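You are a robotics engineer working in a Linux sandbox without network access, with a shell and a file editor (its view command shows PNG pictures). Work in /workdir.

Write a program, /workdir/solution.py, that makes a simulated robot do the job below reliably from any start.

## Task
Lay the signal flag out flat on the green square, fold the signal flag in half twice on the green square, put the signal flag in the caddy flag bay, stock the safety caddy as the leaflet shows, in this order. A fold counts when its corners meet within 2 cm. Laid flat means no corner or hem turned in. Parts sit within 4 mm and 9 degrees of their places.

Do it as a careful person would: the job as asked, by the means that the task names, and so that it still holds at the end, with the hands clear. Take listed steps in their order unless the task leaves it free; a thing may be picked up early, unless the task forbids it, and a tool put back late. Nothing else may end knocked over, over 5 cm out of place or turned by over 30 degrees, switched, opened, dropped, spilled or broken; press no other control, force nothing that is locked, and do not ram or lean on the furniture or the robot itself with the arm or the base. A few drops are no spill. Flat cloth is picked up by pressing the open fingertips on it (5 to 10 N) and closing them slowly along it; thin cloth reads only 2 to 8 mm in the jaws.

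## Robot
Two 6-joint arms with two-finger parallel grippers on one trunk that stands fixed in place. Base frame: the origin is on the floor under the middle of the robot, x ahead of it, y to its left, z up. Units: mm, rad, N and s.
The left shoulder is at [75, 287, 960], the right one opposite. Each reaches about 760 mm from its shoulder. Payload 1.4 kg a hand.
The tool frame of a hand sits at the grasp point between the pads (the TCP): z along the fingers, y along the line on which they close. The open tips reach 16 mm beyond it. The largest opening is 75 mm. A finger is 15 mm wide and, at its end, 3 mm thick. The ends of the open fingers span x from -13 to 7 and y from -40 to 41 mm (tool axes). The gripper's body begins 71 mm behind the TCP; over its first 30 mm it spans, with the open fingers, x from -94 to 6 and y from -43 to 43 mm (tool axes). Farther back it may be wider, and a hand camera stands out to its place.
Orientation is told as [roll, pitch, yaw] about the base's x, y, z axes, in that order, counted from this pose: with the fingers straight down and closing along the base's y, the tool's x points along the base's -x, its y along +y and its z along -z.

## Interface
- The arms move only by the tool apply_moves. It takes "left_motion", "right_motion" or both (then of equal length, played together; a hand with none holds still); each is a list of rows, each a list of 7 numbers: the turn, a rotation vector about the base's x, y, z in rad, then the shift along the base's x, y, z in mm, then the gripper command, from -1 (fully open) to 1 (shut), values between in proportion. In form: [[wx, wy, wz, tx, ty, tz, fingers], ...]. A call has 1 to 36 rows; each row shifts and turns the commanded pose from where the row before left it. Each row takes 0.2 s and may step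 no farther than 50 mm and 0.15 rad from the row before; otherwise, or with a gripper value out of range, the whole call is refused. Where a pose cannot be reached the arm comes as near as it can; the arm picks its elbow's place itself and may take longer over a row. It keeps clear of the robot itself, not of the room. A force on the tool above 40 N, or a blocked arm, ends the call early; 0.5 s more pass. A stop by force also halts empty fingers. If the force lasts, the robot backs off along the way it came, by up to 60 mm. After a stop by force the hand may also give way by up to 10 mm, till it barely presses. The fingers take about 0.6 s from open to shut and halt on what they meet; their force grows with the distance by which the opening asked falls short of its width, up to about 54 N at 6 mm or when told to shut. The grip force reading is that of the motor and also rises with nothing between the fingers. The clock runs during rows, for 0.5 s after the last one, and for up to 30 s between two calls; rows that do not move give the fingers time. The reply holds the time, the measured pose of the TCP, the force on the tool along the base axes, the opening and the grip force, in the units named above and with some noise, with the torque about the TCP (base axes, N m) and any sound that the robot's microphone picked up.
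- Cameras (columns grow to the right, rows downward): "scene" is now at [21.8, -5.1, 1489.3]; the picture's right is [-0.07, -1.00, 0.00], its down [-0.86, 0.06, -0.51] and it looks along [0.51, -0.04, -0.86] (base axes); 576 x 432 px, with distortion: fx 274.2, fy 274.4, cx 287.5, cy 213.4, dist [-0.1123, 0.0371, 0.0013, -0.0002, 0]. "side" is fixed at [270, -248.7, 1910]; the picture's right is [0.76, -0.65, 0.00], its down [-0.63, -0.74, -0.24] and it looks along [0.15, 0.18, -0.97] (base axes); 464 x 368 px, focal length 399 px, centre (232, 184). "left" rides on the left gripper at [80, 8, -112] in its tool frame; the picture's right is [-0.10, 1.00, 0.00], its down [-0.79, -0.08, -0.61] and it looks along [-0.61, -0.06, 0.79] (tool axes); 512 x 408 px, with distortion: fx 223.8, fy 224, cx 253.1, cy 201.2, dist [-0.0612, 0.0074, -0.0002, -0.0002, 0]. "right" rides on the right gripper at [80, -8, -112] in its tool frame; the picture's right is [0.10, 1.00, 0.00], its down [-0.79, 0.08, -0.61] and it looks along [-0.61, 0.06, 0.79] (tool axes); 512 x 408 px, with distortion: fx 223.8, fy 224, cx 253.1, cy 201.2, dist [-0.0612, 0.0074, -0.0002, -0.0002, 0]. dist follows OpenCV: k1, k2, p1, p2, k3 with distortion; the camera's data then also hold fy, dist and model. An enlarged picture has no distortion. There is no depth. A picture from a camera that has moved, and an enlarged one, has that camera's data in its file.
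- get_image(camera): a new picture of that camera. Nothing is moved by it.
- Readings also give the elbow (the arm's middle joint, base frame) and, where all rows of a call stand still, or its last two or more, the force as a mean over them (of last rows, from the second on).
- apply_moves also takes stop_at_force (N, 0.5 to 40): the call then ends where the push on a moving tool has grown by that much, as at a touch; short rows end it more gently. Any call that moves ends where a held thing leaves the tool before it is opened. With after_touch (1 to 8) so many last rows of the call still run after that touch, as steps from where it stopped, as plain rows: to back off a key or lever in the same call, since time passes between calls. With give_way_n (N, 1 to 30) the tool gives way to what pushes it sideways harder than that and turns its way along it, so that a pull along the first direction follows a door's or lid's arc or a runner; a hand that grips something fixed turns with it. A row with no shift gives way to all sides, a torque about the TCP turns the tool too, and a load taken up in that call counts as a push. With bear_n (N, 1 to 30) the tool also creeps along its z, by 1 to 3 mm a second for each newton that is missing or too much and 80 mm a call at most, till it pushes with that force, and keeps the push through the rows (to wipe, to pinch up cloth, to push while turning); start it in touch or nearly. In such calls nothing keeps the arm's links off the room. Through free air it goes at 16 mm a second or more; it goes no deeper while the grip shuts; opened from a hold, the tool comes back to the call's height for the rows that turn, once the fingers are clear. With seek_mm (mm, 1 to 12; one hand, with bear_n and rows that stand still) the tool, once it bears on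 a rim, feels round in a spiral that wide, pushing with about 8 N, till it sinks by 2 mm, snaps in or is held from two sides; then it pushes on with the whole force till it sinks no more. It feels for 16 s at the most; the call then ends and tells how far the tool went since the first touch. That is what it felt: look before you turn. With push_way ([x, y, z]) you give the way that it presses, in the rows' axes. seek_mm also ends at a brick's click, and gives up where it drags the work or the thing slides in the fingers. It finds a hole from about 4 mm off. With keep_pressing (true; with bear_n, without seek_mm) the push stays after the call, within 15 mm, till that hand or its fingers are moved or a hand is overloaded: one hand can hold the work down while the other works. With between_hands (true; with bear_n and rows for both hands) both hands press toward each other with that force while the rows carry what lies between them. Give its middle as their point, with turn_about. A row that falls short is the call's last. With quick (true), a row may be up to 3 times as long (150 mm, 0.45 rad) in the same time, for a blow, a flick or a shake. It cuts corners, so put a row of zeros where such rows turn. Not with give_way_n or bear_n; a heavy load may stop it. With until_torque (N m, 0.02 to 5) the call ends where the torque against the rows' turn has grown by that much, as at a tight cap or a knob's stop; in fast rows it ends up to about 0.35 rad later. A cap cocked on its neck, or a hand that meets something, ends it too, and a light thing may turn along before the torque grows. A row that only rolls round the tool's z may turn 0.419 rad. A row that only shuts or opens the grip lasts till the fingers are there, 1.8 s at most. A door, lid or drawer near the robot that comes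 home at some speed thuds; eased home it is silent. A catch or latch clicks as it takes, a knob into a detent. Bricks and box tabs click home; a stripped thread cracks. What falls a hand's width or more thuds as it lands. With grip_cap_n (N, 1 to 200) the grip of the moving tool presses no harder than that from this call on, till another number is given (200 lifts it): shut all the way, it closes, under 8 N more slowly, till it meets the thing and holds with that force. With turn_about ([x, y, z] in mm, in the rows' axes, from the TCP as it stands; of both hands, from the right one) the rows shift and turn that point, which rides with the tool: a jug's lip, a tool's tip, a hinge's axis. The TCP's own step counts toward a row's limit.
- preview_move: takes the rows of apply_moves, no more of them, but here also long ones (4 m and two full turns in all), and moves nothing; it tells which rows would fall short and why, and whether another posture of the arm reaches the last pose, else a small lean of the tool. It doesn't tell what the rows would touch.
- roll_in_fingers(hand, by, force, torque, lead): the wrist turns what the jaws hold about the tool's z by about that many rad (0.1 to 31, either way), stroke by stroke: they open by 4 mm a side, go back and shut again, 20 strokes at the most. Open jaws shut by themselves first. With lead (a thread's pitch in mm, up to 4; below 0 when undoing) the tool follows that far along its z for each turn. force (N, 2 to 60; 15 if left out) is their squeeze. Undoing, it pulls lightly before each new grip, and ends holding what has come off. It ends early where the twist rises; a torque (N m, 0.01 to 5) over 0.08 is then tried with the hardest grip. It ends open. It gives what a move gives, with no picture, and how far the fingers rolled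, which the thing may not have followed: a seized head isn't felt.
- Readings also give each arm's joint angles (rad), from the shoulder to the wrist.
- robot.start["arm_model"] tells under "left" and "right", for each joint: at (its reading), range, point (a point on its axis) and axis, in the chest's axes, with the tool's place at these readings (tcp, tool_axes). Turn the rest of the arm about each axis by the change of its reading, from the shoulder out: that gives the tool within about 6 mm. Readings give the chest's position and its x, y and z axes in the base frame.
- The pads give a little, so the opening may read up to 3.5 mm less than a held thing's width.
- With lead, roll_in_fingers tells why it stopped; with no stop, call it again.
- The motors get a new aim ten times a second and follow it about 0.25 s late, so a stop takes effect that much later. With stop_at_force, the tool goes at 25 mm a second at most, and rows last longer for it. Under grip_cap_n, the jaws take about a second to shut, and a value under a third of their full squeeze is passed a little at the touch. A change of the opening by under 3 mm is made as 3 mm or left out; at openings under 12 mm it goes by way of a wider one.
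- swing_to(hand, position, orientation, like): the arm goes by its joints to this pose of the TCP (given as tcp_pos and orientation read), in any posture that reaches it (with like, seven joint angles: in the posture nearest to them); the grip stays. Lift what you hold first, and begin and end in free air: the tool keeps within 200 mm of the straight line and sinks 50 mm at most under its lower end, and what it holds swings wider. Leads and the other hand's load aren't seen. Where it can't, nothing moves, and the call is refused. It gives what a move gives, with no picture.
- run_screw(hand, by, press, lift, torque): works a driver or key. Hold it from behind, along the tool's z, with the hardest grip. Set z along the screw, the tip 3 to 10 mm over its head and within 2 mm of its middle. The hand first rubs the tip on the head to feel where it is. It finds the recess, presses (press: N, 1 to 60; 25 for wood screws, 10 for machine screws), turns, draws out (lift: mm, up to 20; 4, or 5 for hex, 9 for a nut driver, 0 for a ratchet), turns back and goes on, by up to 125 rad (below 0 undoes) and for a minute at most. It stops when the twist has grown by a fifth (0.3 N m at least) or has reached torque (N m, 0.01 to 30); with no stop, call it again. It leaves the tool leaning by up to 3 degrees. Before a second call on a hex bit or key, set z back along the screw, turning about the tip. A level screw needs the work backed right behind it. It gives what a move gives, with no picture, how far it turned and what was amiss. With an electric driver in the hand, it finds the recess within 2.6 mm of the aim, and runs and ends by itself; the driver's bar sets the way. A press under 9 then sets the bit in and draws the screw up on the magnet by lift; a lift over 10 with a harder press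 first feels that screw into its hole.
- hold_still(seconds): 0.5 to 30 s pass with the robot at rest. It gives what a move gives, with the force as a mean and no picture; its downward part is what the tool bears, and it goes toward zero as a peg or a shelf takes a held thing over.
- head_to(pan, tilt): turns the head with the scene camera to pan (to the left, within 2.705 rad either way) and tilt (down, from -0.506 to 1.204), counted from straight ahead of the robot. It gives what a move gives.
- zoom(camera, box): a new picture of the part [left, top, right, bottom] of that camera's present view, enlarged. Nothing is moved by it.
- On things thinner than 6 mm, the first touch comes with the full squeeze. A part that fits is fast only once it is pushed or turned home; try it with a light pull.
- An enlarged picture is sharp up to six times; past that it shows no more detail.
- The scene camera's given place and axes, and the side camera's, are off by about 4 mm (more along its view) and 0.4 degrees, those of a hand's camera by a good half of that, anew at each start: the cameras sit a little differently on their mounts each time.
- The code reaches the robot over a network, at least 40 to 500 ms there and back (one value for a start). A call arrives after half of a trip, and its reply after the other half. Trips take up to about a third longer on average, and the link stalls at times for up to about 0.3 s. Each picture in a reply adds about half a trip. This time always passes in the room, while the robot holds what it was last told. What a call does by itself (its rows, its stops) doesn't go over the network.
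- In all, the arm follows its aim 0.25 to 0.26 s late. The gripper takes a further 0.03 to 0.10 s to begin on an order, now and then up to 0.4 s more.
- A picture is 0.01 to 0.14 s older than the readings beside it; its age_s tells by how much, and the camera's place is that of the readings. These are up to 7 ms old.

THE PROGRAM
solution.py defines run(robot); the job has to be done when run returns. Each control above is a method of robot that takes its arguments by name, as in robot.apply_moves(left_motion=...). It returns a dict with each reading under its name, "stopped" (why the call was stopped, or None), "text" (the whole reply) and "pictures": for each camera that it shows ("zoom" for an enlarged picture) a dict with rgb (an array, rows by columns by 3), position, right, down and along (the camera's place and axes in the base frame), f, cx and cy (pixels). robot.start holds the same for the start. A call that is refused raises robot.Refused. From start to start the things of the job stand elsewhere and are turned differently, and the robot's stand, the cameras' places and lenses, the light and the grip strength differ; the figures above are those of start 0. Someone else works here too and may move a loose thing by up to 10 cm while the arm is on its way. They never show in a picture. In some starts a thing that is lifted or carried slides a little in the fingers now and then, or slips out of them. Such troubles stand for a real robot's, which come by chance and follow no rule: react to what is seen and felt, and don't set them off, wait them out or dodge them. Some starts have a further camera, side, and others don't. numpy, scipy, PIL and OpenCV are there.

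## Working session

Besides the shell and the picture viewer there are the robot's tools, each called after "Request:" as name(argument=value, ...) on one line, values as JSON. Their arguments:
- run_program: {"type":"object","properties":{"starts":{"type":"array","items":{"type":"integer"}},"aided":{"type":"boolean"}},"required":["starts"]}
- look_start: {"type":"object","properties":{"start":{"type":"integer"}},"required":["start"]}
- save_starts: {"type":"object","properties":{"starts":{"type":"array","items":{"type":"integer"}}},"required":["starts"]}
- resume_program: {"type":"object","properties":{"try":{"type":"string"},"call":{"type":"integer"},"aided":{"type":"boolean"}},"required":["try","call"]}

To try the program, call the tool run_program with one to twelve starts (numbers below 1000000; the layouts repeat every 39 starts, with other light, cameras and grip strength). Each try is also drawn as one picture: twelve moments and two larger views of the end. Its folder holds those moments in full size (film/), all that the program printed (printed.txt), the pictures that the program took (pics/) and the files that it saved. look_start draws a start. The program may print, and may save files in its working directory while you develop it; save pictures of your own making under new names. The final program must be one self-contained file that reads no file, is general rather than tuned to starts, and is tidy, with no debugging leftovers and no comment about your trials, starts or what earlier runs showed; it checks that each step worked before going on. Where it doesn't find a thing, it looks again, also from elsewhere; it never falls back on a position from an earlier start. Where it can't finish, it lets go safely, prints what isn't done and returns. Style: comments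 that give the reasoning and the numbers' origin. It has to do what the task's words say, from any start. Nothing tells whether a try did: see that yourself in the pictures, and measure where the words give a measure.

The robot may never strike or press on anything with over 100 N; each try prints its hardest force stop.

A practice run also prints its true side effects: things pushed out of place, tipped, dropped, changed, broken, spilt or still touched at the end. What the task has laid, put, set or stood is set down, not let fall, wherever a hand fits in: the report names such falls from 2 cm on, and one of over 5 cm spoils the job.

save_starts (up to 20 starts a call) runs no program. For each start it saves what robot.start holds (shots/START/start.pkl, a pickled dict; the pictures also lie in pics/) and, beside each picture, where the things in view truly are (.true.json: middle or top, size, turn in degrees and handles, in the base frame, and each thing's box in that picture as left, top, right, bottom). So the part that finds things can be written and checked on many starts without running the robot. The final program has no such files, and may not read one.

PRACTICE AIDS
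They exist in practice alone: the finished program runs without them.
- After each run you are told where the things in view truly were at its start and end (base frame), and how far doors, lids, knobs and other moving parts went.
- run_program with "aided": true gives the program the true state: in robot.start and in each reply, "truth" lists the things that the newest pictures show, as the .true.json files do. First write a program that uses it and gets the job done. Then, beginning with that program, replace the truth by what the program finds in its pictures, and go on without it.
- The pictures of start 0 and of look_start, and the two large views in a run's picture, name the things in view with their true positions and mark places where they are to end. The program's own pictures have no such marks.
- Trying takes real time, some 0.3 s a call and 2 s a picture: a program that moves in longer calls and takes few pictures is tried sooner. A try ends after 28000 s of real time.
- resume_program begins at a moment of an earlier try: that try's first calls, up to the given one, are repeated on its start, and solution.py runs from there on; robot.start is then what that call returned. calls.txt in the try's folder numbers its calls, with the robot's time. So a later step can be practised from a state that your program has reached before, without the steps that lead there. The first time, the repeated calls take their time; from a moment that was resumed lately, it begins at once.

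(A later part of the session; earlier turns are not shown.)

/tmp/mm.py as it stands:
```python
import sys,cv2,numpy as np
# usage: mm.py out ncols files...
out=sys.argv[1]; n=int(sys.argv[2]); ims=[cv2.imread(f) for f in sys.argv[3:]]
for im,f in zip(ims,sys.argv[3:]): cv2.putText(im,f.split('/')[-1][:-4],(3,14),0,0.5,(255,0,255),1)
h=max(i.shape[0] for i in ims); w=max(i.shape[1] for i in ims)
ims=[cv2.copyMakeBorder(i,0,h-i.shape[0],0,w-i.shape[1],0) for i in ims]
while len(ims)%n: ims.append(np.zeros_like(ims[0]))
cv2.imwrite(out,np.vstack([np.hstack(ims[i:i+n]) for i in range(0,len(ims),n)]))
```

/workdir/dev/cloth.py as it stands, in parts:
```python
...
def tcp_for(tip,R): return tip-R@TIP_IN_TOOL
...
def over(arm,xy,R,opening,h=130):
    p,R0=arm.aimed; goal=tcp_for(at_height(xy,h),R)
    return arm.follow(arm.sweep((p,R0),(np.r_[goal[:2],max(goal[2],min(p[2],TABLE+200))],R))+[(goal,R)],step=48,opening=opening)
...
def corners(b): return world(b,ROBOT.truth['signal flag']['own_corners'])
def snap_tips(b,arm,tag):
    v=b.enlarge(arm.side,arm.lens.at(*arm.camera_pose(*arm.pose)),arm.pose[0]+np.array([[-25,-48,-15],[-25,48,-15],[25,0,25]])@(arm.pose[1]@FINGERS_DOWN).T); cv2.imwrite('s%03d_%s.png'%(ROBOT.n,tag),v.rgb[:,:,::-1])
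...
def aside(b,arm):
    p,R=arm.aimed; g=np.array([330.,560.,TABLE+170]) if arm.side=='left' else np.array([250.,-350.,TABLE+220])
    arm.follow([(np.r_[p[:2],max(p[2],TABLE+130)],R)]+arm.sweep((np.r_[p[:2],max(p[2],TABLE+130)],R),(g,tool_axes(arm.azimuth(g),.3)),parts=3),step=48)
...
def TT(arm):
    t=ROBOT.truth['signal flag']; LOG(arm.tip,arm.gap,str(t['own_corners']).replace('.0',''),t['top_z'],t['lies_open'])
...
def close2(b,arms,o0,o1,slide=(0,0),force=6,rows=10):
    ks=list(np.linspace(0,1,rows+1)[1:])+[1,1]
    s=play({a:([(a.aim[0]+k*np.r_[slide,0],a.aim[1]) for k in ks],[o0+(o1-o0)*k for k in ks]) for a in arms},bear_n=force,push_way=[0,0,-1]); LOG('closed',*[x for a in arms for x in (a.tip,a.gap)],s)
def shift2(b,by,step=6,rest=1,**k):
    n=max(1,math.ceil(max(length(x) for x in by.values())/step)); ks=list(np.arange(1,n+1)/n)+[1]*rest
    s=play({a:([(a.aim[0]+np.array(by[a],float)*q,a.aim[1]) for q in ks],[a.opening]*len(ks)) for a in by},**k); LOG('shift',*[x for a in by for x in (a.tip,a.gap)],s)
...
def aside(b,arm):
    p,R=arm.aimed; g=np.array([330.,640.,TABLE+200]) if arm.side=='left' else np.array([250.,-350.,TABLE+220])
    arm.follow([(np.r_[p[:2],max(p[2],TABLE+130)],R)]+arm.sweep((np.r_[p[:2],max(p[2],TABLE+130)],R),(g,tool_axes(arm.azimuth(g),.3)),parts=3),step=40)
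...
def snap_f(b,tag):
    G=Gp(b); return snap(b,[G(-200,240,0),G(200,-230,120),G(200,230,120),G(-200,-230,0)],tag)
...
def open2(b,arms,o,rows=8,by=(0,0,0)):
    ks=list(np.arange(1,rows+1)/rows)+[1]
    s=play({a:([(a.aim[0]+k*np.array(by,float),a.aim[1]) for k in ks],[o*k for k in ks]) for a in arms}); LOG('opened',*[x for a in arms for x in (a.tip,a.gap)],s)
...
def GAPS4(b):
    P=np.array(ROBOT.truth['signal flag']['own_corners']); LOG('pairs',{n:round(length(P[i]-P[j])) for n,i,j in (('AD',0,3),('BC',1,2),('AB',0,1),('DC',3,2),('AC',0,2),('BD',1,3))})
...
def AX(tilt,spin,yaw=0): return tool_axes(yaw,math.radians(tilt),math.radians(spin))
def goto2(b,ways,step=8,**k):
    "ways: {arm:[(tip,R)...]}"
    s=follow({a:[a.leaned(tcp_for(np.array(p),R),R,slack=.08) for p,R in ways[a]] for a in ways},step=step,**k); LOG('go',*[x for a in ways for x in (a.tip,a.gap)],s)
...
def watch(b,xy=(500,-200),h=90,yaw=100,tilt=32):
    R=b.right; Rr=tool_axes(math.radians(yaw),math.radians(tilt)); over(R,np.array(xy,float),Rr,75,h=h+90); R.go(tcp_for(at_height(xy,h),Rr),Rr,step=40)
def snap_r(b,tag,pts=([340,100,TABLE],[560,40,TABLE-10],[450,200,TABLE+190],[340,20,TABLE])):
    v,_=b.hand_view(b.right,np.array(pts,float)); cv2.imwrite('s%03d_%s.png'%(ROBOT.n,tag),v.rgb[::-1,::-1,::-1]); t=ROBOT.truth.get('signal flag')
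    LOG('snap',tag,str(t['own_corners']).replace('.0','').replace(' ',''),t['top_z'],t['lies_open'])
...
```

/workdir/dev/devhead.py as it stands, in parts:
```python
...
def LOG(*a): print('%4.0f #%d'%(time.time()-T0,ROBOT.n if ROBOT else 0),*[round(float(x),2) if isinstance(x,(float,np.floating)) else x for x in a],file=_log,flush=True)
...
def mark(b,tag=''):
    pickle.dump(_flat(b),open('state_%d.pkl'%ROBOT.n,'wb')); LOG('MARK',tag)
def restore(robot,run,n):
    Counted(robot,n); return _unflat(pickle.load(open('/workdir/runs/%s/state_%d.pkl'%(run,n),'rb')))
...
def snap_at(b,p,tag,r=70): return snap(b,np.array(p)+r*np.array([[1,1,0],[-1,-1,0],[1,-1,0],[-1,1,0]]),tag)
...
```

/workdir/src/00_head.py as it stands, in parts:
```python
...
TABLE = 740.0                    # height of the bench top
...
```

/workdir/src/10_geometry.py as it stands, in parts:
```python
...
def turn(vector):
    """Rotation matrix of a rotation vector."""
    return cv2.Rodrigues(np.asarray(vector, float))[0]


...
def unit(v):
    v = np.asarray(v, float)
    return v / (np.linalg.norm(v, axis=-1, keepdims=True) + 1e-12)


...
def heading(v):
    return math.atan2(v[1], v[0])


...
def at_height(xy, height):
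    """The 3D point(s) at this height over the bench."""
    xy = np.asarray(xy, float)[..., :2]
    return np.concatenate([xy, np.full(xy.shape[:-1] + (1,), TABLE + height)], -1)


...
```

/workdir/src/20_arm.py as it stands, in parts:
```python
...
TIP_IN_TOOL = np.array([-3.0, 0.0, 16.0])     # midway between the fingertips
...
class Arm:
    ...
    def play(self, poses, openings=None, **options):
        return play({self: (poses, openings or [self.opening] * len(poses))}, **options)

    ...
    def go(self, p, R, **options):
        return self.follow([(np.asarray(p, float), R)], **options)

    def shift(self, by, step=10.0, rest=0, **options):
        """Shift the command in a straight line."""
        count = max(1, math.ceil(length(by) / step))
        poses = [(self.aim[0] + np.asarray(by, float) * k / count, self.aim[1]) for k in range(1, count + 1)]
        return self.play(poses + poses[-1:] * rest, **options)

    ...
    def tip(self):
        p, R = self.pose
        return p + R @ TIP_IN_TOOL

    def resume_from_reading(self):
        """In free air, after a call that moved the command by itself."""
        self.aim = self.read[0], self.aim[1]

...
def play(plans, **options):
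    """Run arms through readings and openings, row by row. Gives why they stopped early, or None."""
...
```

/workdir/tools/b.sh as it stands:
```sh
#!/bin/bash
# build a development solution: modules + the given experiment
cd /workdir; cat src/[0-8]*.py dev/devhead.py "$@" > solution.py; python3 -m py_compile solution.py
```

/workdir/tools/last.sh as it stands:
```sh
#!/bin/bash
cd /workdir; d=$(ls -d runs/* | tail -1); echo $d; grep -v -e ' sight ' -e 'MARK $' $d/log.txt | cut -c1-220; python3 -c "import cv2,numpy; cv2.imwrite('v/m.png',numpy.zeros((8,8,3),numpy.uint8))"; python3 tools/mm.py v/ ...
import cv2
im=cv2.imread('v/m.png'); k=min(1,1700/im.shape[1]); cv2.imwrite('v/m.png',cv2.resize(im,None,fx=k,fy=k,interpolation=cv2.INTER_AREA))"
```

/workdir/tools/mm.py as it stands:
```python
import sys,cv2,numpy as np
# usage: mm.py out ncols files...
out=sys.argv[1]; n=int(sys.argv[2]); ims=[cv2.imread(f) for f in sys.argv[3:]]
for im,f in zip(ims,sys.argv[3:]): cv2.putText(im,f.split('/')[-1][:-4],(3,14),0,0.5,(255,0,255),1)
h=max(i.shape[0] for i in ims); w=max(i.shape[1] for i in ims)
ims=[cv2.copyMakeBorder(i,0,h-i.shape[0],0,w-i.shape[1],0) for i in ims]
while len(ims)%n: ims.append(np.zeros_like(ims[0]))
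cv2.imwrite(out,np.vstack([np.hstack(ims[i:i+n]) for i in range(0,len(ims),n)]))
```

View /workdir/v/m.png

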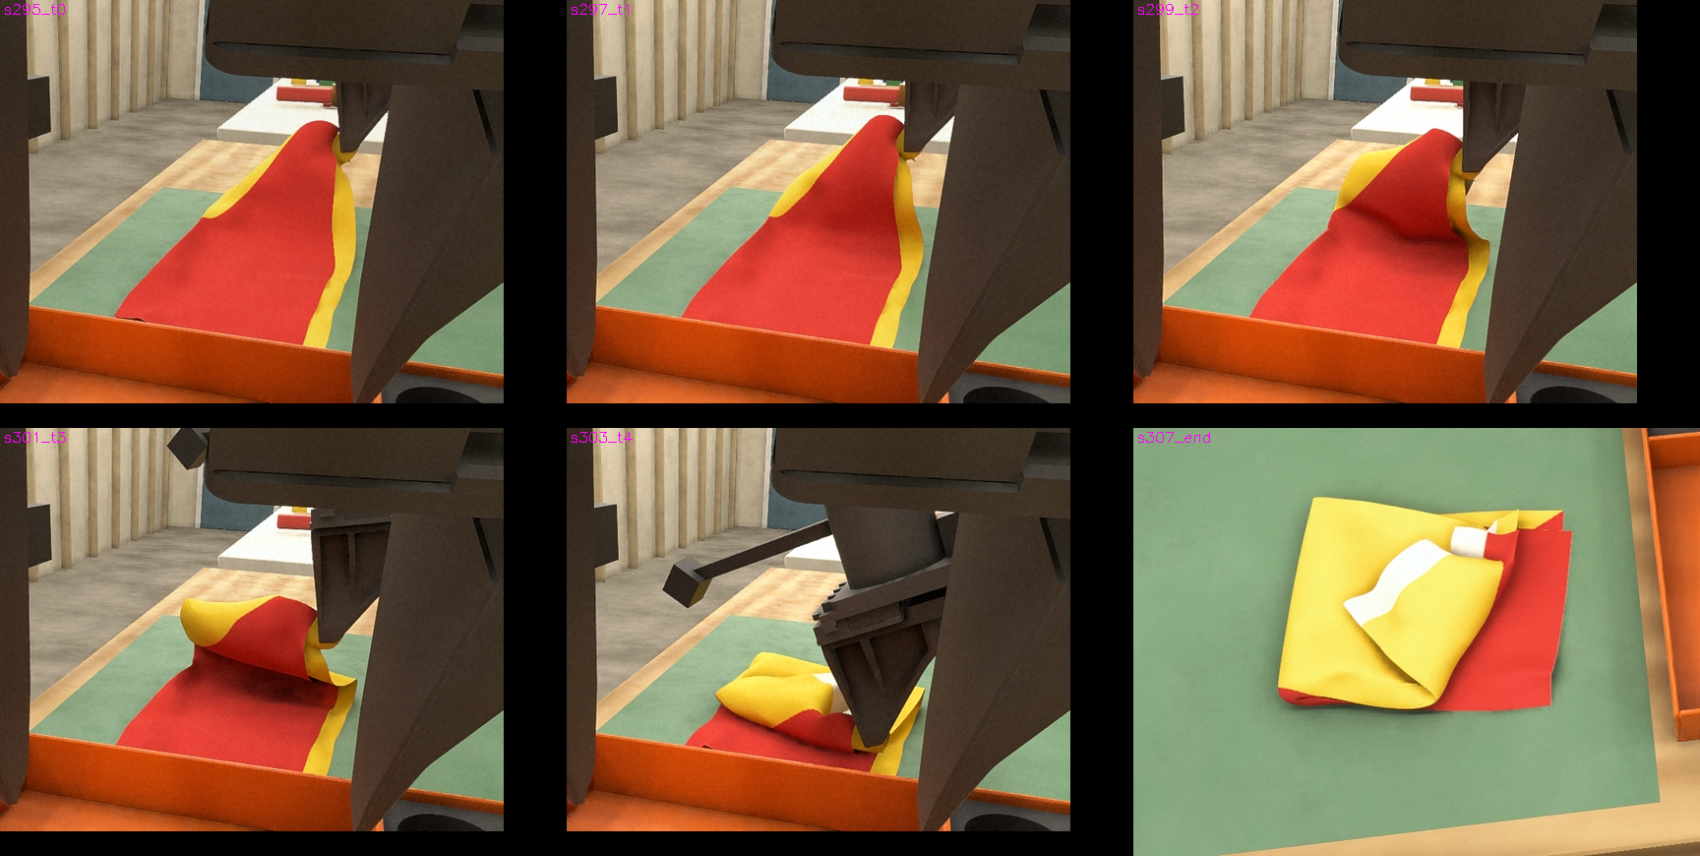

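```bash
cd /workdir; cat dev/e87.py dev/e85.py dev/e86.py dev/e84.py; ls runs/099_start0/*.png runs/097_start0/*.png runs/098_start0/*.png | head -50; grep -h snap runs/099_start0/log.txt; python3 tools/mm.py v/m.png 4 runs/099_start0/s[0-9]*.png; python3 tools/mm.py v/m1.png 4 runs/095_start0/s[0-9]*.png runs/097_start0/s[0-9]*.png
```

```text
def run(robot):
    b=restore(robot,'092_start0',309); L,R=b.left,b.right; G=Gp(b); aside(b,R); v=snap_at(b,[430,130,TABLE],'start',r=120)
    out=np.array([0,1.]); pin=np.array([418.,155.])
    Rr=nose_grip(b,L,pin,out); mark(b,'held')
    P=lambda k,h:(at_height(pin+out*k,h),Rr)
    for j,pts in enumerate(([(-20,90),(-30,170)],[(60,185)],[(40,150),(0,130)],[(-60,80)],[(-120,15)])):
        goto2(b,{L:[P(*q) for q in pts]},step=10); snap_f(b,'c%d'%j); mark(b)
    open2(b,(L,),30,rows=4); shift2(b,{L:[0,0,70]},step=15)
    aside(b,L); snap_at(b,[420,110,TABLE],'end',r=120); GAPS4(b); mark(b,'e')
def run(robot): fold_try(robot,([(12,28,0,65,45),(45,50,0,30,47),(85,58,8,-10,47)],[(125,100,70,-55,35)],[(170,128,130,-80,20)],[(-90,132,150,-90,15)],[(-5,130,150,-90,15)],[(0,115,120,-90,20),(0,105,78,-90,28)],[(0,86,40,-90,38),(0,55,13,-90,45),(0,18,0,-90,45)]))
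def run(robot): fold_try(robot,([(12,28,0,65,45),(45,50,0,30,47),(85,58,8,-10,47),(125,100,70,-55,35),(170,128,130,-85,20)],[(-90,135,165,-110,10)],[(-15,132,180,-115,5)],[(-10,112,160,-110,10)],[(-5,105,110,-100,22)],[(0,100,70,-90,30)],[(0,84,40,-90,38),(0,55,13,-90,45),(0,18,0,-90,45)]))
def run(robot): fold_try(robot,([(12,28,0,65,45),(45,50,0,30,47),(90,55,0,-10,48),(140,62,15,-50,46),(-140,95,55,-75,35)],[(-60,103,75,-85,30,-10)],[(-10,104,80,-90,28,-15)],[(20,104,80,-90,28,-15)],[(15,86,42,-90,38,-10)],[(8,55,14,-90,45,-5)],[(0,18,0,-90,45)]))
runs/097_start0/film.png
runs/097_start0/s293_t0.png
runs/097_start0/s295_t1.png
runs/097_start0/s297_t2.png
runs/097_start0/s299_t3.png
runs/097_start0/s301_t4.png
runs/097_start0/s303_t5.png
runs/097_start0/s305_t6.png
runs/097_start0/s309_end.png
runs/098_start0/film.png
runs/098_start0/s294_t0.png
runs/098_start0/s296_t1.png
runs/098_start0/s298_t2.png
runs/098_start0/s300_t3.png
runs/098_start0/s302_t4.png
runs/098_start0/s304_t5.png
runs/098_start0/s306_t6.png
runs/098_start0/s310_end.png
runs/099_start0/film.png
runs/099_start0/s311_start.png
runs/099_start0/s318_d.png
runs/099_start0/s320_c.png
runs/099_start0/s322_c.png
runs/099_start0/s324_c.png
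runs/099_start0/s326_s.png
runs/099_start0/s329_c0.png
runs/099_start0/s331_c1.png
runs/099_start0/s333_c2.png
runs/099_start0/s335_c3.png
runs/099_start0/s337_c4.png
runs/099_start0/s341_end.png
 205 #311 snap start [[490,2,746],[499,17,740],[489,6,740],[473,61,755]] 783.0 0.24
 351 #329 snap c0 [[500,88,768],[492,146,765],[501,105,766],[482,96,814]] 937.0 0.08
 372 #331 snap c1 [[501,175,787],[493,231,783],[502,193,784],[482,182,829]] 956.0 0.08
 391 #333 snap c2 [[489,132,740],[493,189,740],[492,167,740],[471,127,778]] 901.0 0.09
 413 #335 snap c3 [[487,143,740],[488,187,755],[486,157,740],[466,122,742]] 855.0 0.13
 439 #337 snap c4 [[487,144,740],[488,170,758],[485,156,740],[465,121,741]] 806.0 0.17
 485 #341 snap end [[487,144,740],[489,161,758],[484,155,740],[464,124,742]] 792.0 0.19
```

View /workdir/v/m.png

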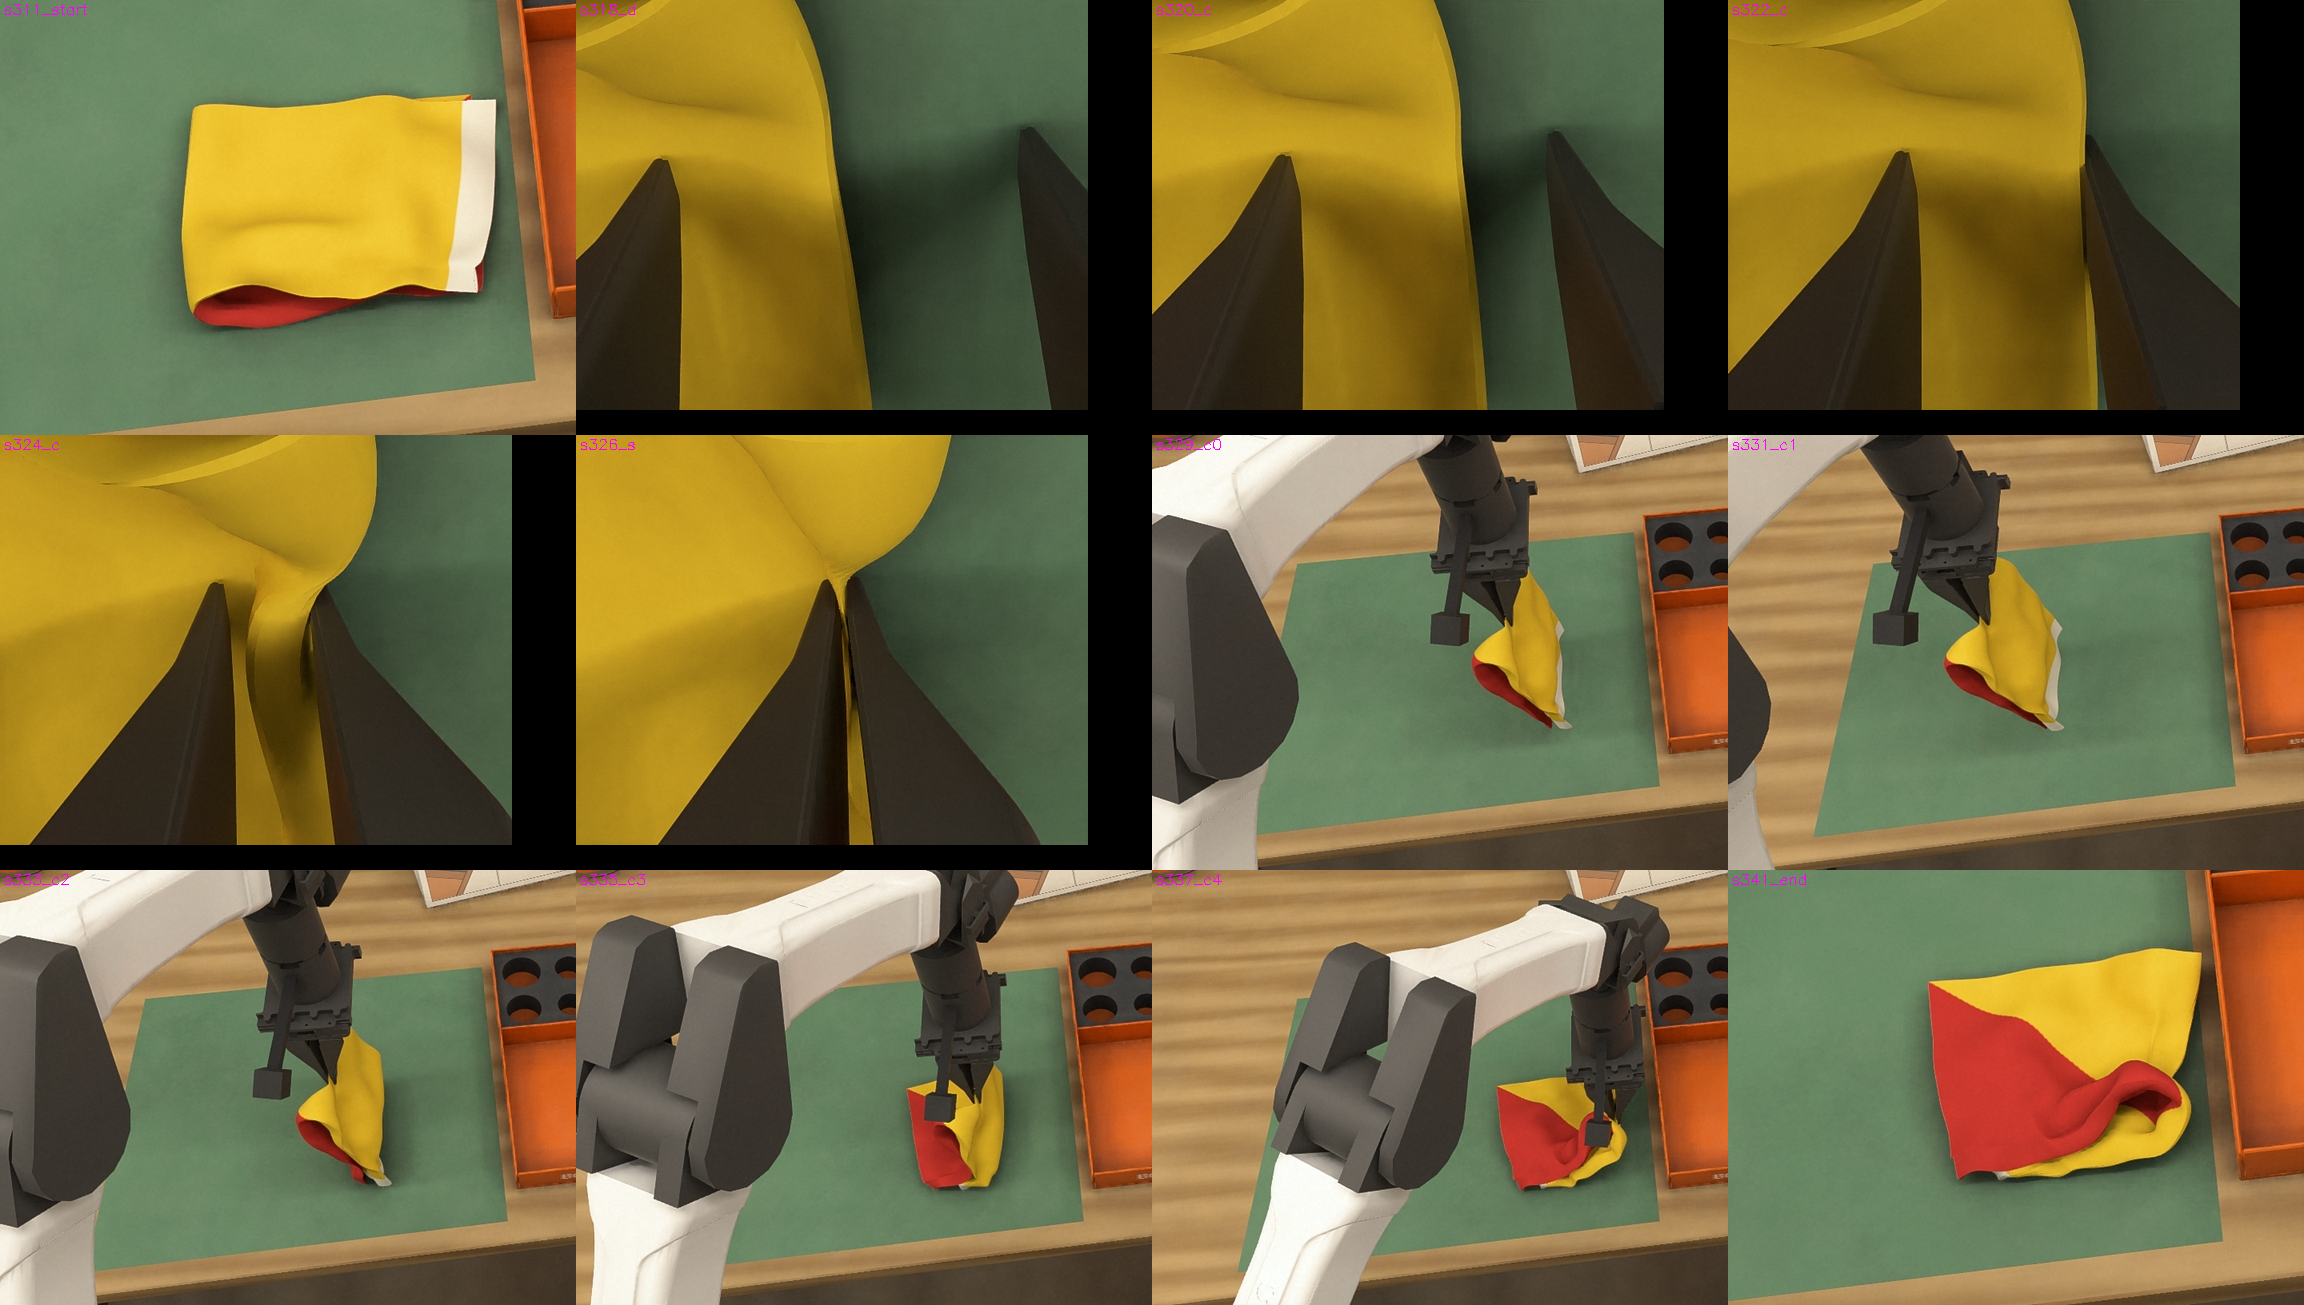

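View /workdir/v/m1.png

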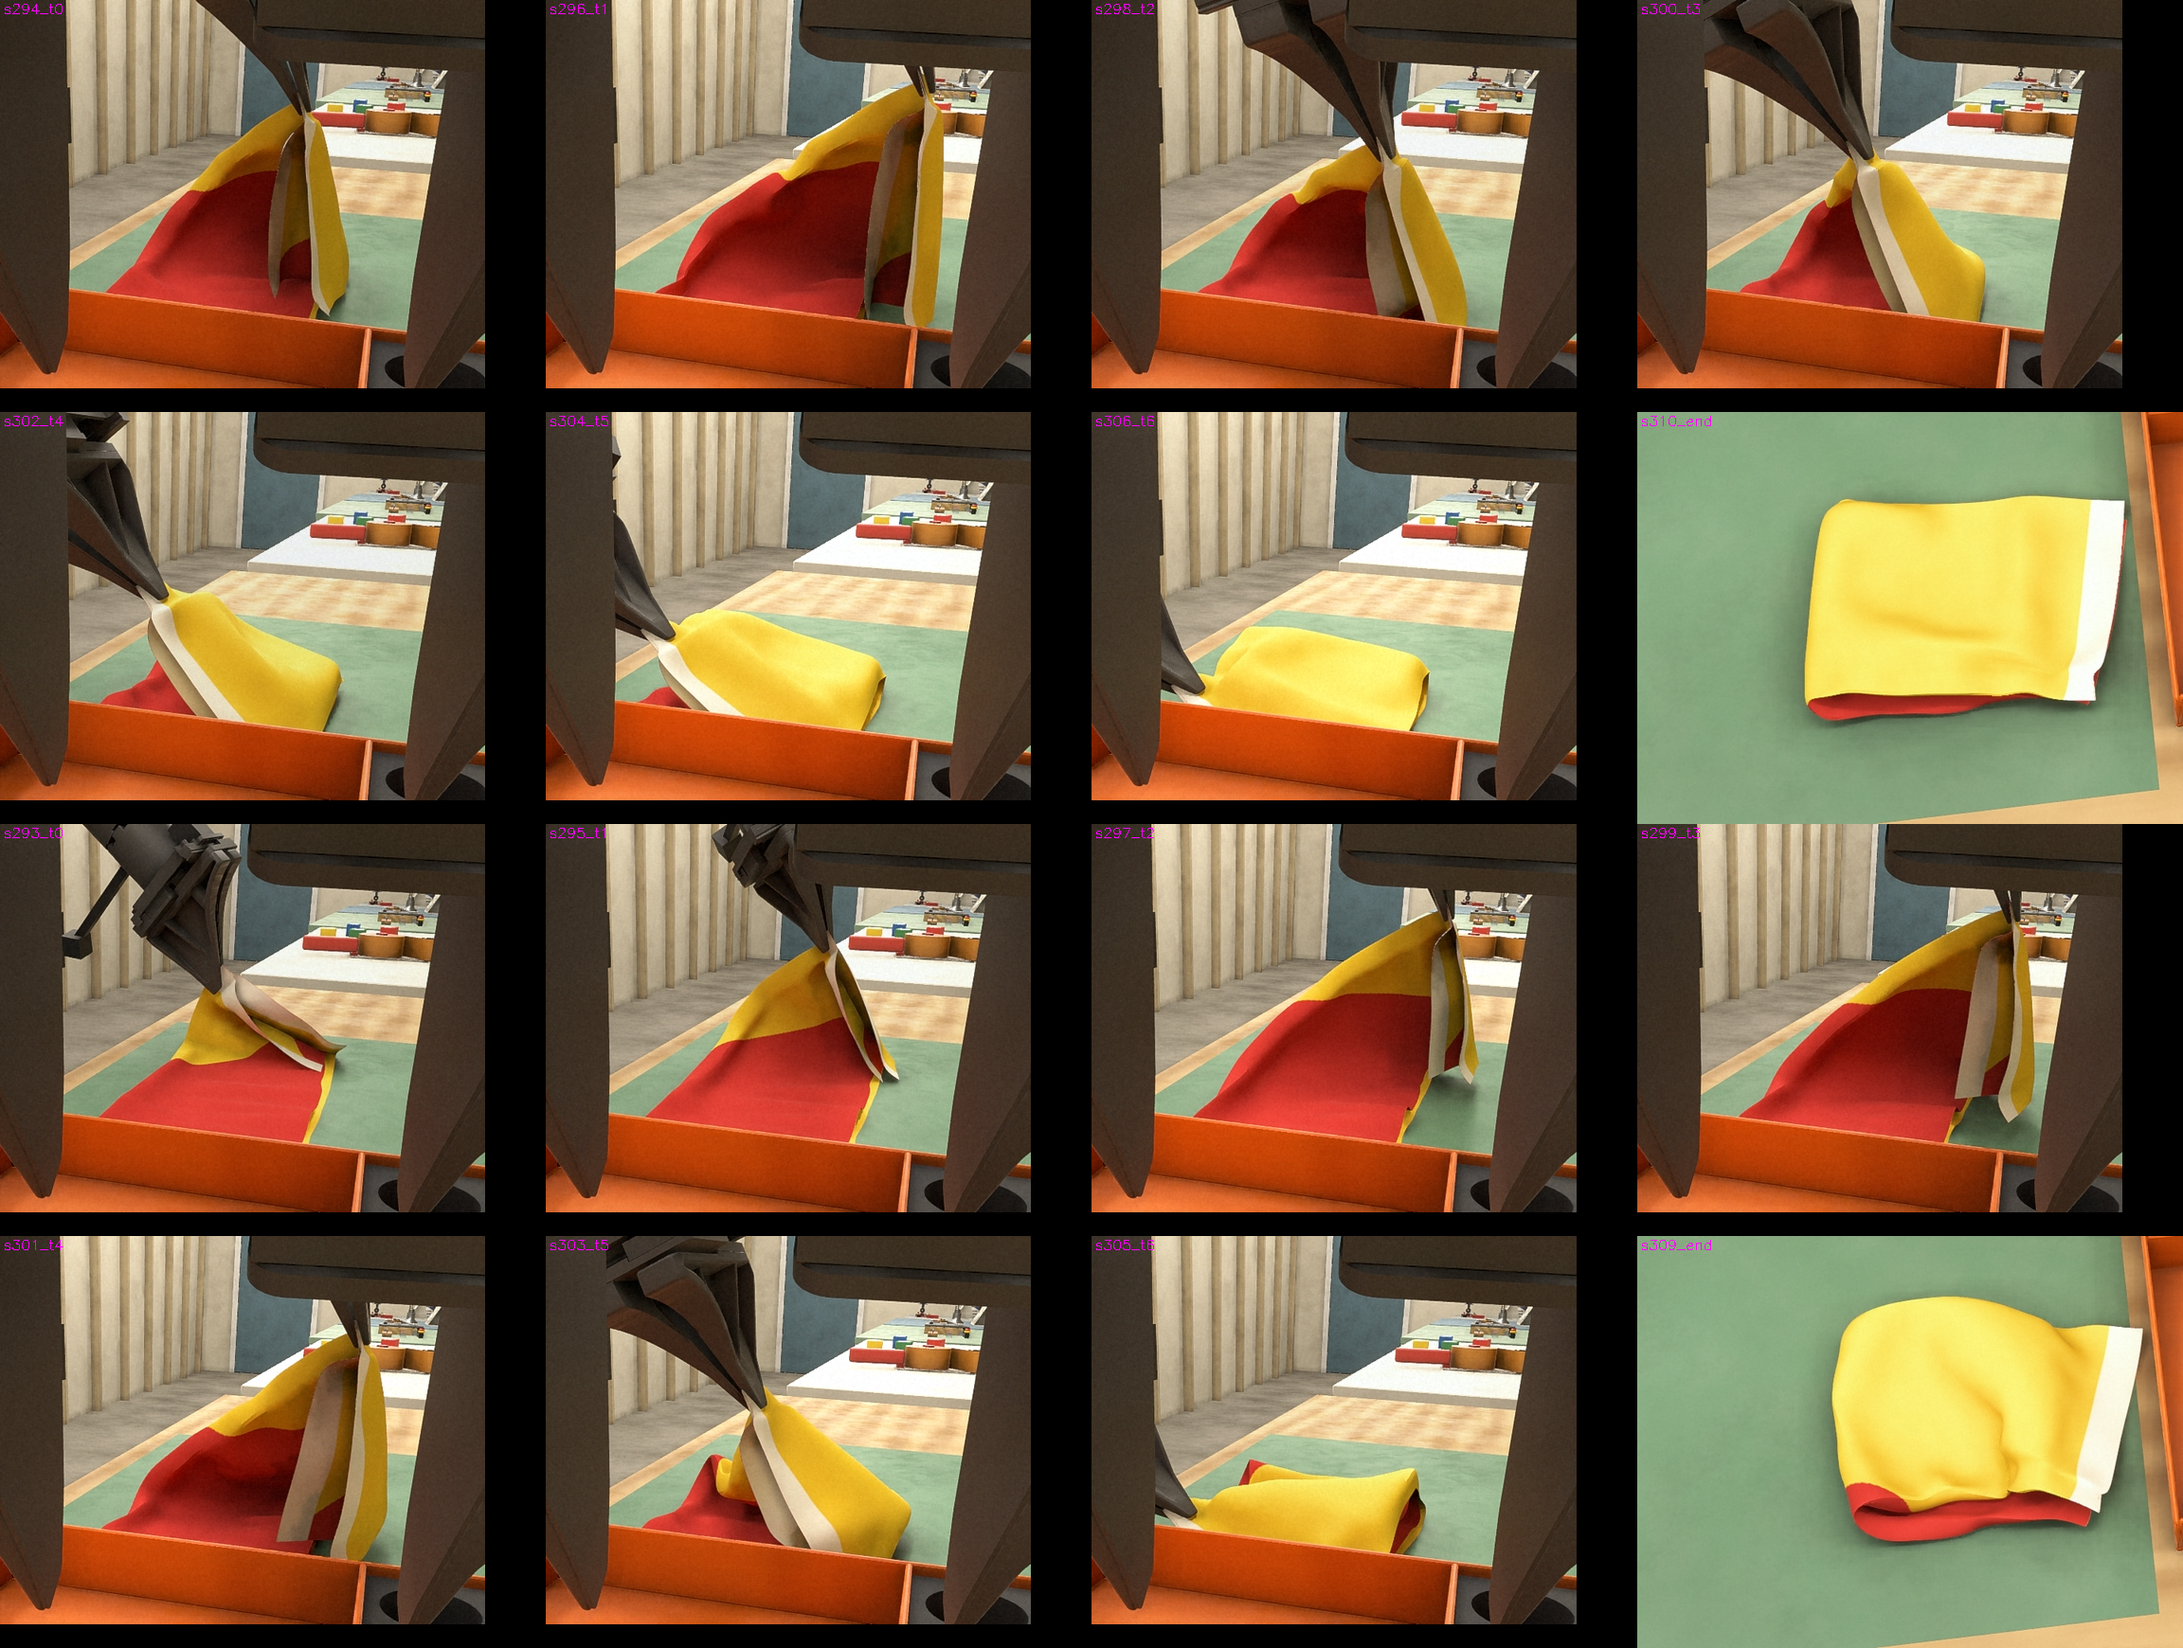

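```bash
cd /workdir; for r in 092 093 094 095 096 097 098; do echo == $r; grep -h -e snap -e ' go ' runs/${r}_start0/log.txt | cut -c7-130 | paste - - | sed 's/1.8 None//; s/  */ /g'; done; cat dev/e80.py dev/e81.py dev/e82.py
```

```text
== 092
292 go [372.09 287.16 797.19] 	293 snap t0 [[503,266,773],[499,19,740],[493,14,741],[483,262,745]] 824.0 0.39
294 go [382.09 235.87 803.74] 	295 snap t1 [[507,226,761],[499,19,740],[494,14,741],[489,230,741]] 826.0 0.36
296 go [401.75 172.37 836.09] 	297 snap t2 [[494,140,752],[500,19,740],[493,14,741],[482,165,742]] 852.0 0.31
298 go [412.94 92. 845.28] 	299 snap t3 [[492,68,749],[499,18,740],[491,10,741],[484,107,747]] 860.0 0.25
300 go [411.39 17.46 829.84] 	301 snap t4 [[490,0,742],[499,17,740],[489,6,740],[476,61,741]] 842.0 0.22
302 go [391.45 20.67 798.96] 	303 snap t5 [[492,-2,746],[499,17,740],[489,6,741],[475,60,741]] 812.0 0.23
304 go [364.71 36.69 761.72] 	305 snap t6 [[491,1,744],[499,17,740],[489,6,740],[474,61,752]] 784.0 0.24
309 snap end [[490,2,746],[499,17,740],[489,6,740],[473,61,755]] 783.0 0.24	
== 093
292 go [370.76 286.87 799.21] 	293 snap t0 [[502,270,774],[500,19,740],[495,15,741],[480,265,743]] 826.0 0.39
294 go [383.72 236.37 825.66] 	295 snap t1 [[480,202,752],[501,20,740],[495,15,741],[468,207,742]] 848.0 0.35
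296 go [397.49 174. 856.25] 	297 snap t2 [[447,124,756],[501,20,740],[495,14,741],[419,147,743]] 872.0 0.29
298 go [409.69 92.05 865.37] 	299 snap t3 [[443,53,754],[501,19,740],[495,13,741],[401,86,746]] 878.0 0.24
300 go [411.97 30.51 846.54] 	301 snap t4 [[435,26,741],[501,19,740],[494,11,741],[392,62,745]] 856.0 0.21
302 go [396.73 30.33 813.28] 	303 snap t5 [[437,26,741],[501,19,740],[493,11,741],[395,58,744]] 823.0 0.22
304 go [366.52 39.08 765.24] 	305 snap t6 [[435,24,741],[501,19,740],[493,11,741],[395,58,744]] 789.0 0.23
309 snap end [[438,22,741],[501,19,740],[493,11,741],[395,58,743]] 781.0 0.23	
== 094
292 go [386.59 235.78 806.71] 	293 snap t0 [[503,224,749],[498,19,740],[492,14,741],[490,228,741]] 829.0 0.36
294 go [427.53 169.78 844.33] 	295 snap t1 [[496,159,742],[498,19,740],[492,13,741],[485,174,741]] 860.0 0.3
296 go [455.08 94.06 861.91] 	297 snap t2 [[469,85,743],[498,18,740],[491,9,741],[462,86,745]] 878.0 0.25
298 go [460.41 33.76 862.54] 	299 snap t3 [[477,14,744],[498,18,740],[491,8,741],[451,30,746]] 878.0 0.21
300 go [412.71 31.32 833.11] 	301 snap t4 [[460,23,741],[498,18,740],[490,8,741],[447,32,741]] 848.0 0.22
302 go [383.77 33.09 801.72] 	303 snap t5 [[456,18,741],[498,18,740],[489,7,741],[432,45,741]] 816.0 0.23
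304 go [363.71 37.19 760.6 ] 	305 snap t6 [[454,12,741],[497,18,740],[488,7,741],[429,43,741]] 780.0 0.22
309 snap end [[454,12,741],[498,18,740],[488,7,741],[428,42,741]] 780.0 0.22	
== 095
293 go [474.3 93.79 867.44] 	294 snap t0 [[509,67,750],[498,18,740],[491,8,741],[469,96,748]] 883.0 0.25
295 go [513.38 33.22 871.83] 	296 snap t1 [[538,-3,764],[497,15,740],[489,2,740],[507,18,765]] 899.0 0.23
297 go [482. 29.42 854.4 ] 	298 snap t2 [[539,14,742],[497,14,740],[487,1,741],[500,37,740]] 864.0 0.25
299 go [438.9 30.45 844.21] 	300 snap t3 [[508,4,742],[496,12,740],[485,0,742],[494,31,741]] 859.0 0.23
301 go [400.1 32.16 824.46] 	302 snap t4 [[494,1,743],[494,12,740],[482,-1,742],[481,27,745]] 838.0 0.22
303 go [375.67 34.39 796.84] 	304 snap t5 [[487,-1,746],[494,11,740],[481,-2,741],[479,25,741]] 810.0 0.22
305 go [364.12 36.05 761.51] 	306 snap t6 [[489,-4,748],[494,11,740],[481,-2,740],[480,24,741]] 787.0 0.23
310 snap end [[489,-2,749],[494,11,740],[481,-2,740],[480,25,742]] 784.0 0.22	
== 096
292 go [427.48 171.59 840.79] 	293 snap t0 [[499,155,741],[498,18,740],[492,13,741],[489,190,741]] 857.0 0.31
294 go [444.49 94.87 849.22] 	295 snap t1 [[495,119,750],[498,17,740],[490,10,741],[486,130,748]] 865.0 0.27
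296 go [447.92 44.86 850.74] 	297 snap t2 [[481,88,753],[497,16,740],[486,6,741],[479,103,763]] 866.0 0.24
298 go [445.32 11.85 849.82] 	299 snap t3 [[454,43,741],[496,14,740],[483,3,741],[464,62,746]] 865.0 0.22
300 go [404.43 21.7 825.12] 	301 snap t4 [[456,36,741],[495,14,740],[482,2,741],[468,57,746]] 839.0 0.23
302 go [376.13 28.41 797.93] 	303 snap t5 [[455,50,743],[495,13,740],[481,1,741],[462,56,756]] 812.0 0.23
304 go [363.59 37.23 760.54] 	305 snap t6 [[453,50,746],[494,13,740],[479,1,740],[460,56,759]] 789.0 0.23
309 snap end [[456,45,745],[494,13,740],[479,1,740],[464,57,754]] 785.0 0.23	
== 097
292 go [382.39 290.99 801.96] 	293 snap t0 [[511,275,767],[498,18,740],[492,14,741],[490,265,742]] 828.0 0.4
294 go [445.22 249.13 845.5 ] 	295 snap t1 [[520,240,745],[498,18,740],[492,13,741],[507,240,740]] 865.0 0.34
296 go [505.19 204.72 873.87] 	297 snap t2 [[540,190,756],[497,18,740],[492,10,741],[507,201,754]] 891.0 0.28
298 go [520.01 118.94 876.96] 	299 snap t3 [[536,95,756],[497,17,740],[491,8,741],[499,116,762]] 894.0 0.26
300 go [516.36 35.72 876.21] 	301 snap t4 [[522,14,753],[495,14,740],[489,4,741],[481,40,763]] 891.0 0.24
302 go [437.18 37.27 841.56] 	303 snap t5 [[508,14,740],[494,13,740],[486,3,742],[470,38,741]] 851.0 0.23
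304 go [362.46 36.54 761.04] 	305 snap t6 [[485,-12,740],[493,12,740],[482,1,740],[447,23,741]] 791.0 0.21
309 snap end [[486,-13,748],[493,12,740],[483,1,740],[448,23,741]] 787.0 0.21	
== 098
293 go [503.71 205.32 873.29] 	294 snap t0 [[538,179,757],[495,14,740],[489,7,741],[496,198,756]] 891.0 0.28
295 go [537.2 121.39 881.25] 	296 snap t1 [[560,90,767],[494,11,740],[487,3,741],[515,122,773]] 902.0 0.25
297 go [543.02 48.66 876.61] 	298 snap t2 [[542,29,756],[491,7,740],[483,-2,741],[512,45,768]] 894.0 0.24
299 go [526.07 40.07 856.03] 	300 snap t3 [[505,42,740],[489,5,740],[481,-4,741],[484,55,749]] 872.0 0.25
301 go [469.12 39.81 842.15] 	302 snap t4 [[501,46,740],[488,4,740],[479,-5,742],[476,63,742]] 839.0 0.24
303 go [430.7 35.45 839.07] 	304 snap t5 [[495,34,740],[486,3,740],[474,-7,743],[452,62,744]] 854.0 0.22
305 go [361.95 37.72 760.52] 	306 snap t6 [[472,3,754],[485,3,740],[470,-8,740],[416,33,752]] 799.0 0.21
310 snap end [[472,0,753],[485,3,740],[471,-8,740],[417,30,753]] 797.0 0.21	
def run(robot): fold_try(robot,([(12,28,0,65,45),(45,50,0,30,47),(90,55,0,-10,48)],[(140,60,10,-50,48)],[(-140,90,30,-70,45)],[(-60,100,45,-80,45)],[(15,85,45,-90,45)],[(15,55,28,-90,45)],[(0,18,0,-90,45)]))
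def run(robot): fold_try(robot,([(12,28,0,65,45),(45,50,0,30,47),(90,58,0,-10,50)],[(140,85,15,-45,55)],[(-140,115,30,-68,62)],[(-60,120,42,-75,62)],[(0,100,45,-85,58)],[(5,65,30,-90,50)],[(0,18,0,-90,45)]))
def run(robot): fold_try(robot,([(12,28,0,65,45),(45,50,0,30,47),(90,55,0,-10,48),(140,62,15,-50,46)],[(-140,98,55,-75,35)],[(-60,116,85,-85,25)],[(0,116,92,-90,22)],[(5,95,52,-90,35)],[(3,60,22,-90,45)],[(0,18,0,-90,45)]))
```

```bash
cd /workdir; cat >> dev/cloth.py <<'EOF'
def ridge_pinch(b,c,u,tilt=12,o=56,force=6,pics=True):
    L=b.left; yaw=heading(u)
    R=AX(tilt,0,yaw); low=np.array([4.5,0,16]); xy=c+(R@(TIP_IN_TOOL-low))[:2]; dz=(R@(TIP_IN_TOOL-low))[2]
    over(L,xy,R,o,h=90); L.go(tcp_for(at_height(xy,25+dz),R),R,step=25,rest=2)
    for h in (12,4,-1): L.shift(at_height(xy,h+dz)-L.tip,step=4,rest=1); LOG(L.tip-at_height(xy,dz))
    L.play([L.aim]*4,bear_n=force,push_way=[0,0,-1]); LOG('down',L.tip-at_height(xy,dz),L.force)
    if pics: snap_tips(b,L,'d')
    close2(b,(L,),L.opening,19,rows=10,force=force)
    if pics: snap_tips(b,L,'c')
    L.play([L.aim],[0]); LOG('gap',L.gap)
    shift2(b,{L:[0,0,22]},step=5); L.resume_from_reading(); snap_tips(b,L,'u'); TT(L); mark(b,'held')
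EOF
cat > dev/e93.py <<'EOF'
def run(robot):
    b=restore(robot,'103_start0',277); L,R=b.left,b.right; snap_f(b,'start')
    A,B,C,D=corners(b); v=unit(B-A); u=np.array([-v[1],v[0]]); c=(A+B)/2-8*u
    watch(b,(440,-190),h=130,tilt=35); pts=([340,200,TABLE],[560,200,TABLE-10],[450,200,TABLE+220],[340,60,TABLE])
    ridge_pinch(b,c,u); s0=L.tip[:2]; yaw=heading(u)
    P=lambda k,h,t,r=0:(at_height(s0-v*k,h),turn(np.r_[u,0]*math.radians(r))@AX(t,0,yaw))
    for j,q in enumerate(([(0,70,8)],[(0,125,4)],[(0,180,0)],[(-60,185,0)],[(0,150,0),(40,120,3,-10)],[(90,60,8,-25)],[(125,15,12,-35)])):
        goto2(b,{L:[P(*x) for x in q]},step=9); snap_r(b,'t%d'%j,pts); mark(b)
        if j in (0,2): snap_f(b,'f')
    open2(b,(L,),30,rows=4); shift2(b,{L:[0,30,70]},step=12)
    aside(b,L); snap_at(b,[430,230,TABLE],'end',r=130); GAPS4(b); mark(b,'e')
EOF
tools/b.sh dev/cloth.py dev/e93.py
```

```text
(no output)
```

Request:
resume_program(try="103_start0", call=277, aided=true)

```text
start 0: the program ran to its end; ended at 659 s after 35 calls; force stops 0; side effects: none; picture: runs/105_start0/film.png
truly, at the start (base frame, mm): signal flag middle [485.0, 176.0, 743.0], its own corners [[326.0, 320.0, 740.0], [334.0, 25.0, 740.0], [550.0, 239.0, 741.0], [629.0, 351.0, 740.0]], 74% lying open; green square top [485.0, 215.0, 740.0], turned -90.0 degrees; caddy flag bay top [437.0, -135.0, 744.0], turned -90.0 degrees; signal horn middle [485.0, -342.0, 804.0], turned 43.0 degrees; flashlight middle [572.0, -547.0, 797.0], turned 57.0 degrees; spare plug tube middle [487.0, -420.0, 790.0], turned -137.0 degrees; shear pin tube middle [365.0, -455.0, 775.0], turned -53.0 degrees; large bung middle [425.0, -474.0, 782.0], turned 18.0 degrees; medium bung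 middle [553.0, -440.0, 776.0], turned -125.0 degrees; small bung middle [420.0, -359.0, 770.0], turned -109.0 degrees; patch tub middle [360.0, -324.0, 778.0], turned -177.0 degrees; safety caddy middle [500.0, -135.0, 760.0], turned -90.0 degrees
truly, at the end (base frame, mm): signal flag middle [464.0, 259.0, 750.0], its own corners [[554.0, 186.0, 741.0], [555.0, 187.0, 741.0], [554.0, 188.0, 742.0], [499.0, 274.0, 740.0]], 22% lying open; green square top [485.0, 215.0, 740.0], turned -90.0 degrees; caddy flag bay top [437.0, -135.0, 744.0], turned -90.0 degrees; signal horn middle [485.0, -342.0, 804.0], turned 43.0 degrees; flashlight middle [572.0, -547.0, 797.0], turned 57.0 degrees; spare plug tube middle [487.0, -420.0, 790.0], turned -137.0 degrees; shear pin tube middle [365.0, -455.0, 775.0], turned -53.0 degrees; large bung middle [425.0, -474.0, 782.0], turned 18.0 degrees; medium bung middle [553.0, -440.0, 776.0], turned -125.0 degrees; small bung middle [420.0, -359.0, 770.0], turned -109.0 degrees; patch tub middle [360.0, -324.0, 778.0], turned -177.0 degrees; safety caddy middle [500.0, -135.0, 760.0], turned -90.0 degrees
```

```bash
cd /workdir; tools/last.sh 5
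```

```text
runs/105_start0
 103 #278 snap start [[518,390,740],[495,15,740],[484,16,741],[495,390,741]] 758.0 0.48
 110 #283 [ 0.72  0.83 11.92]
 112 #284 [-0.35  0.25  3.58]
 116 #285 [ 0.29 -0.04 -1.07]
 121 #286 down [-0.56 -0.48 -3.9 ] [-1.92  0.68  6.06]
 147 #288 closed [500.77 204.19 738.27] 18.1 None
 153 #290 gap 1.8
 162 #291 shift [500.43 203.75 752.6 ] 1.8 None
 164 #292 [500.43 203.75 752.6 ] 1.8 [[544, 359, 740], [528, 45, 740], [522, 48, 741], [522, 364, 742]] 783.0 0.44
 164 #292 MARK held
 174 #293 go [502.37 204.22 811.51] 1.8 None
 176 #294 snap t0 [[558,325,740],[544,80,741],[539,84,741],[539,326,741]] 844.0 0.37
 178 #295 snap f [[558,325,740],[546,83,741],[540,86,741],[539,326,741]] 844.0 0.37
 186 #296 go [503.77 205.72 865.87] 1.8 None
 188 #297 snap t1 [[566,283,741],[559,136,745],[556,137,746],[549,285,747]] 896.0 0.28
 198 #298 go [501.32 205.71 919.37] 1.8 None
 200 #299 snap t2 [[553,201,771],[570,196,782],[581,194,798],[555,232,783]] 947.0 0.13
 202 #300 snap f [[554,200,771],[569,194,781],[580,191,797],[558,231,784]] 947.0 0.12
 211 #301 go [498.82 145.78 929.94] 1.8 None
 212 #302 snap t3 [[555,140,782],[566,135,792],[577,133,808],[561,171,796]] 956.0 0.13
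 227 #303 go [506.3  247.35 867.01] 1.8 None
 228 #304 snap t4 [[552,212,741],[553,209,740],[555,202,740],[495,270,740]] 898.0 0.13
 241 #305 go [502.93 296.08 805.34] 1.8 None
 243 #306 snap t5 [[555,191,740],[557,193,740],[555,184,741],[495,275,740]] 835.0 0.19
 254 #307 go [504.65 331.8  758.77] 1.8 None
 256 #308 snap t6 [[554,186,741],[556,188,741],[554,188,742],[498,274,740]] 788.0 0.21
 271 #309 opened [507.97 331.72 759.22] 30.6 None
 278 #310 shift [506.76 361.33 824.75] 30.6 None
 280 #312 snap end [[554,186,741],[555,187,741],[554,188,742],[499,274,740]] 792.0 0.22
 280 #312 pairs {'AD': 104, 'BC': 2, 'AB': 1, 'DC': 102, 'AC': 2, 'BD': 103}
 280 #312 MARK e
```

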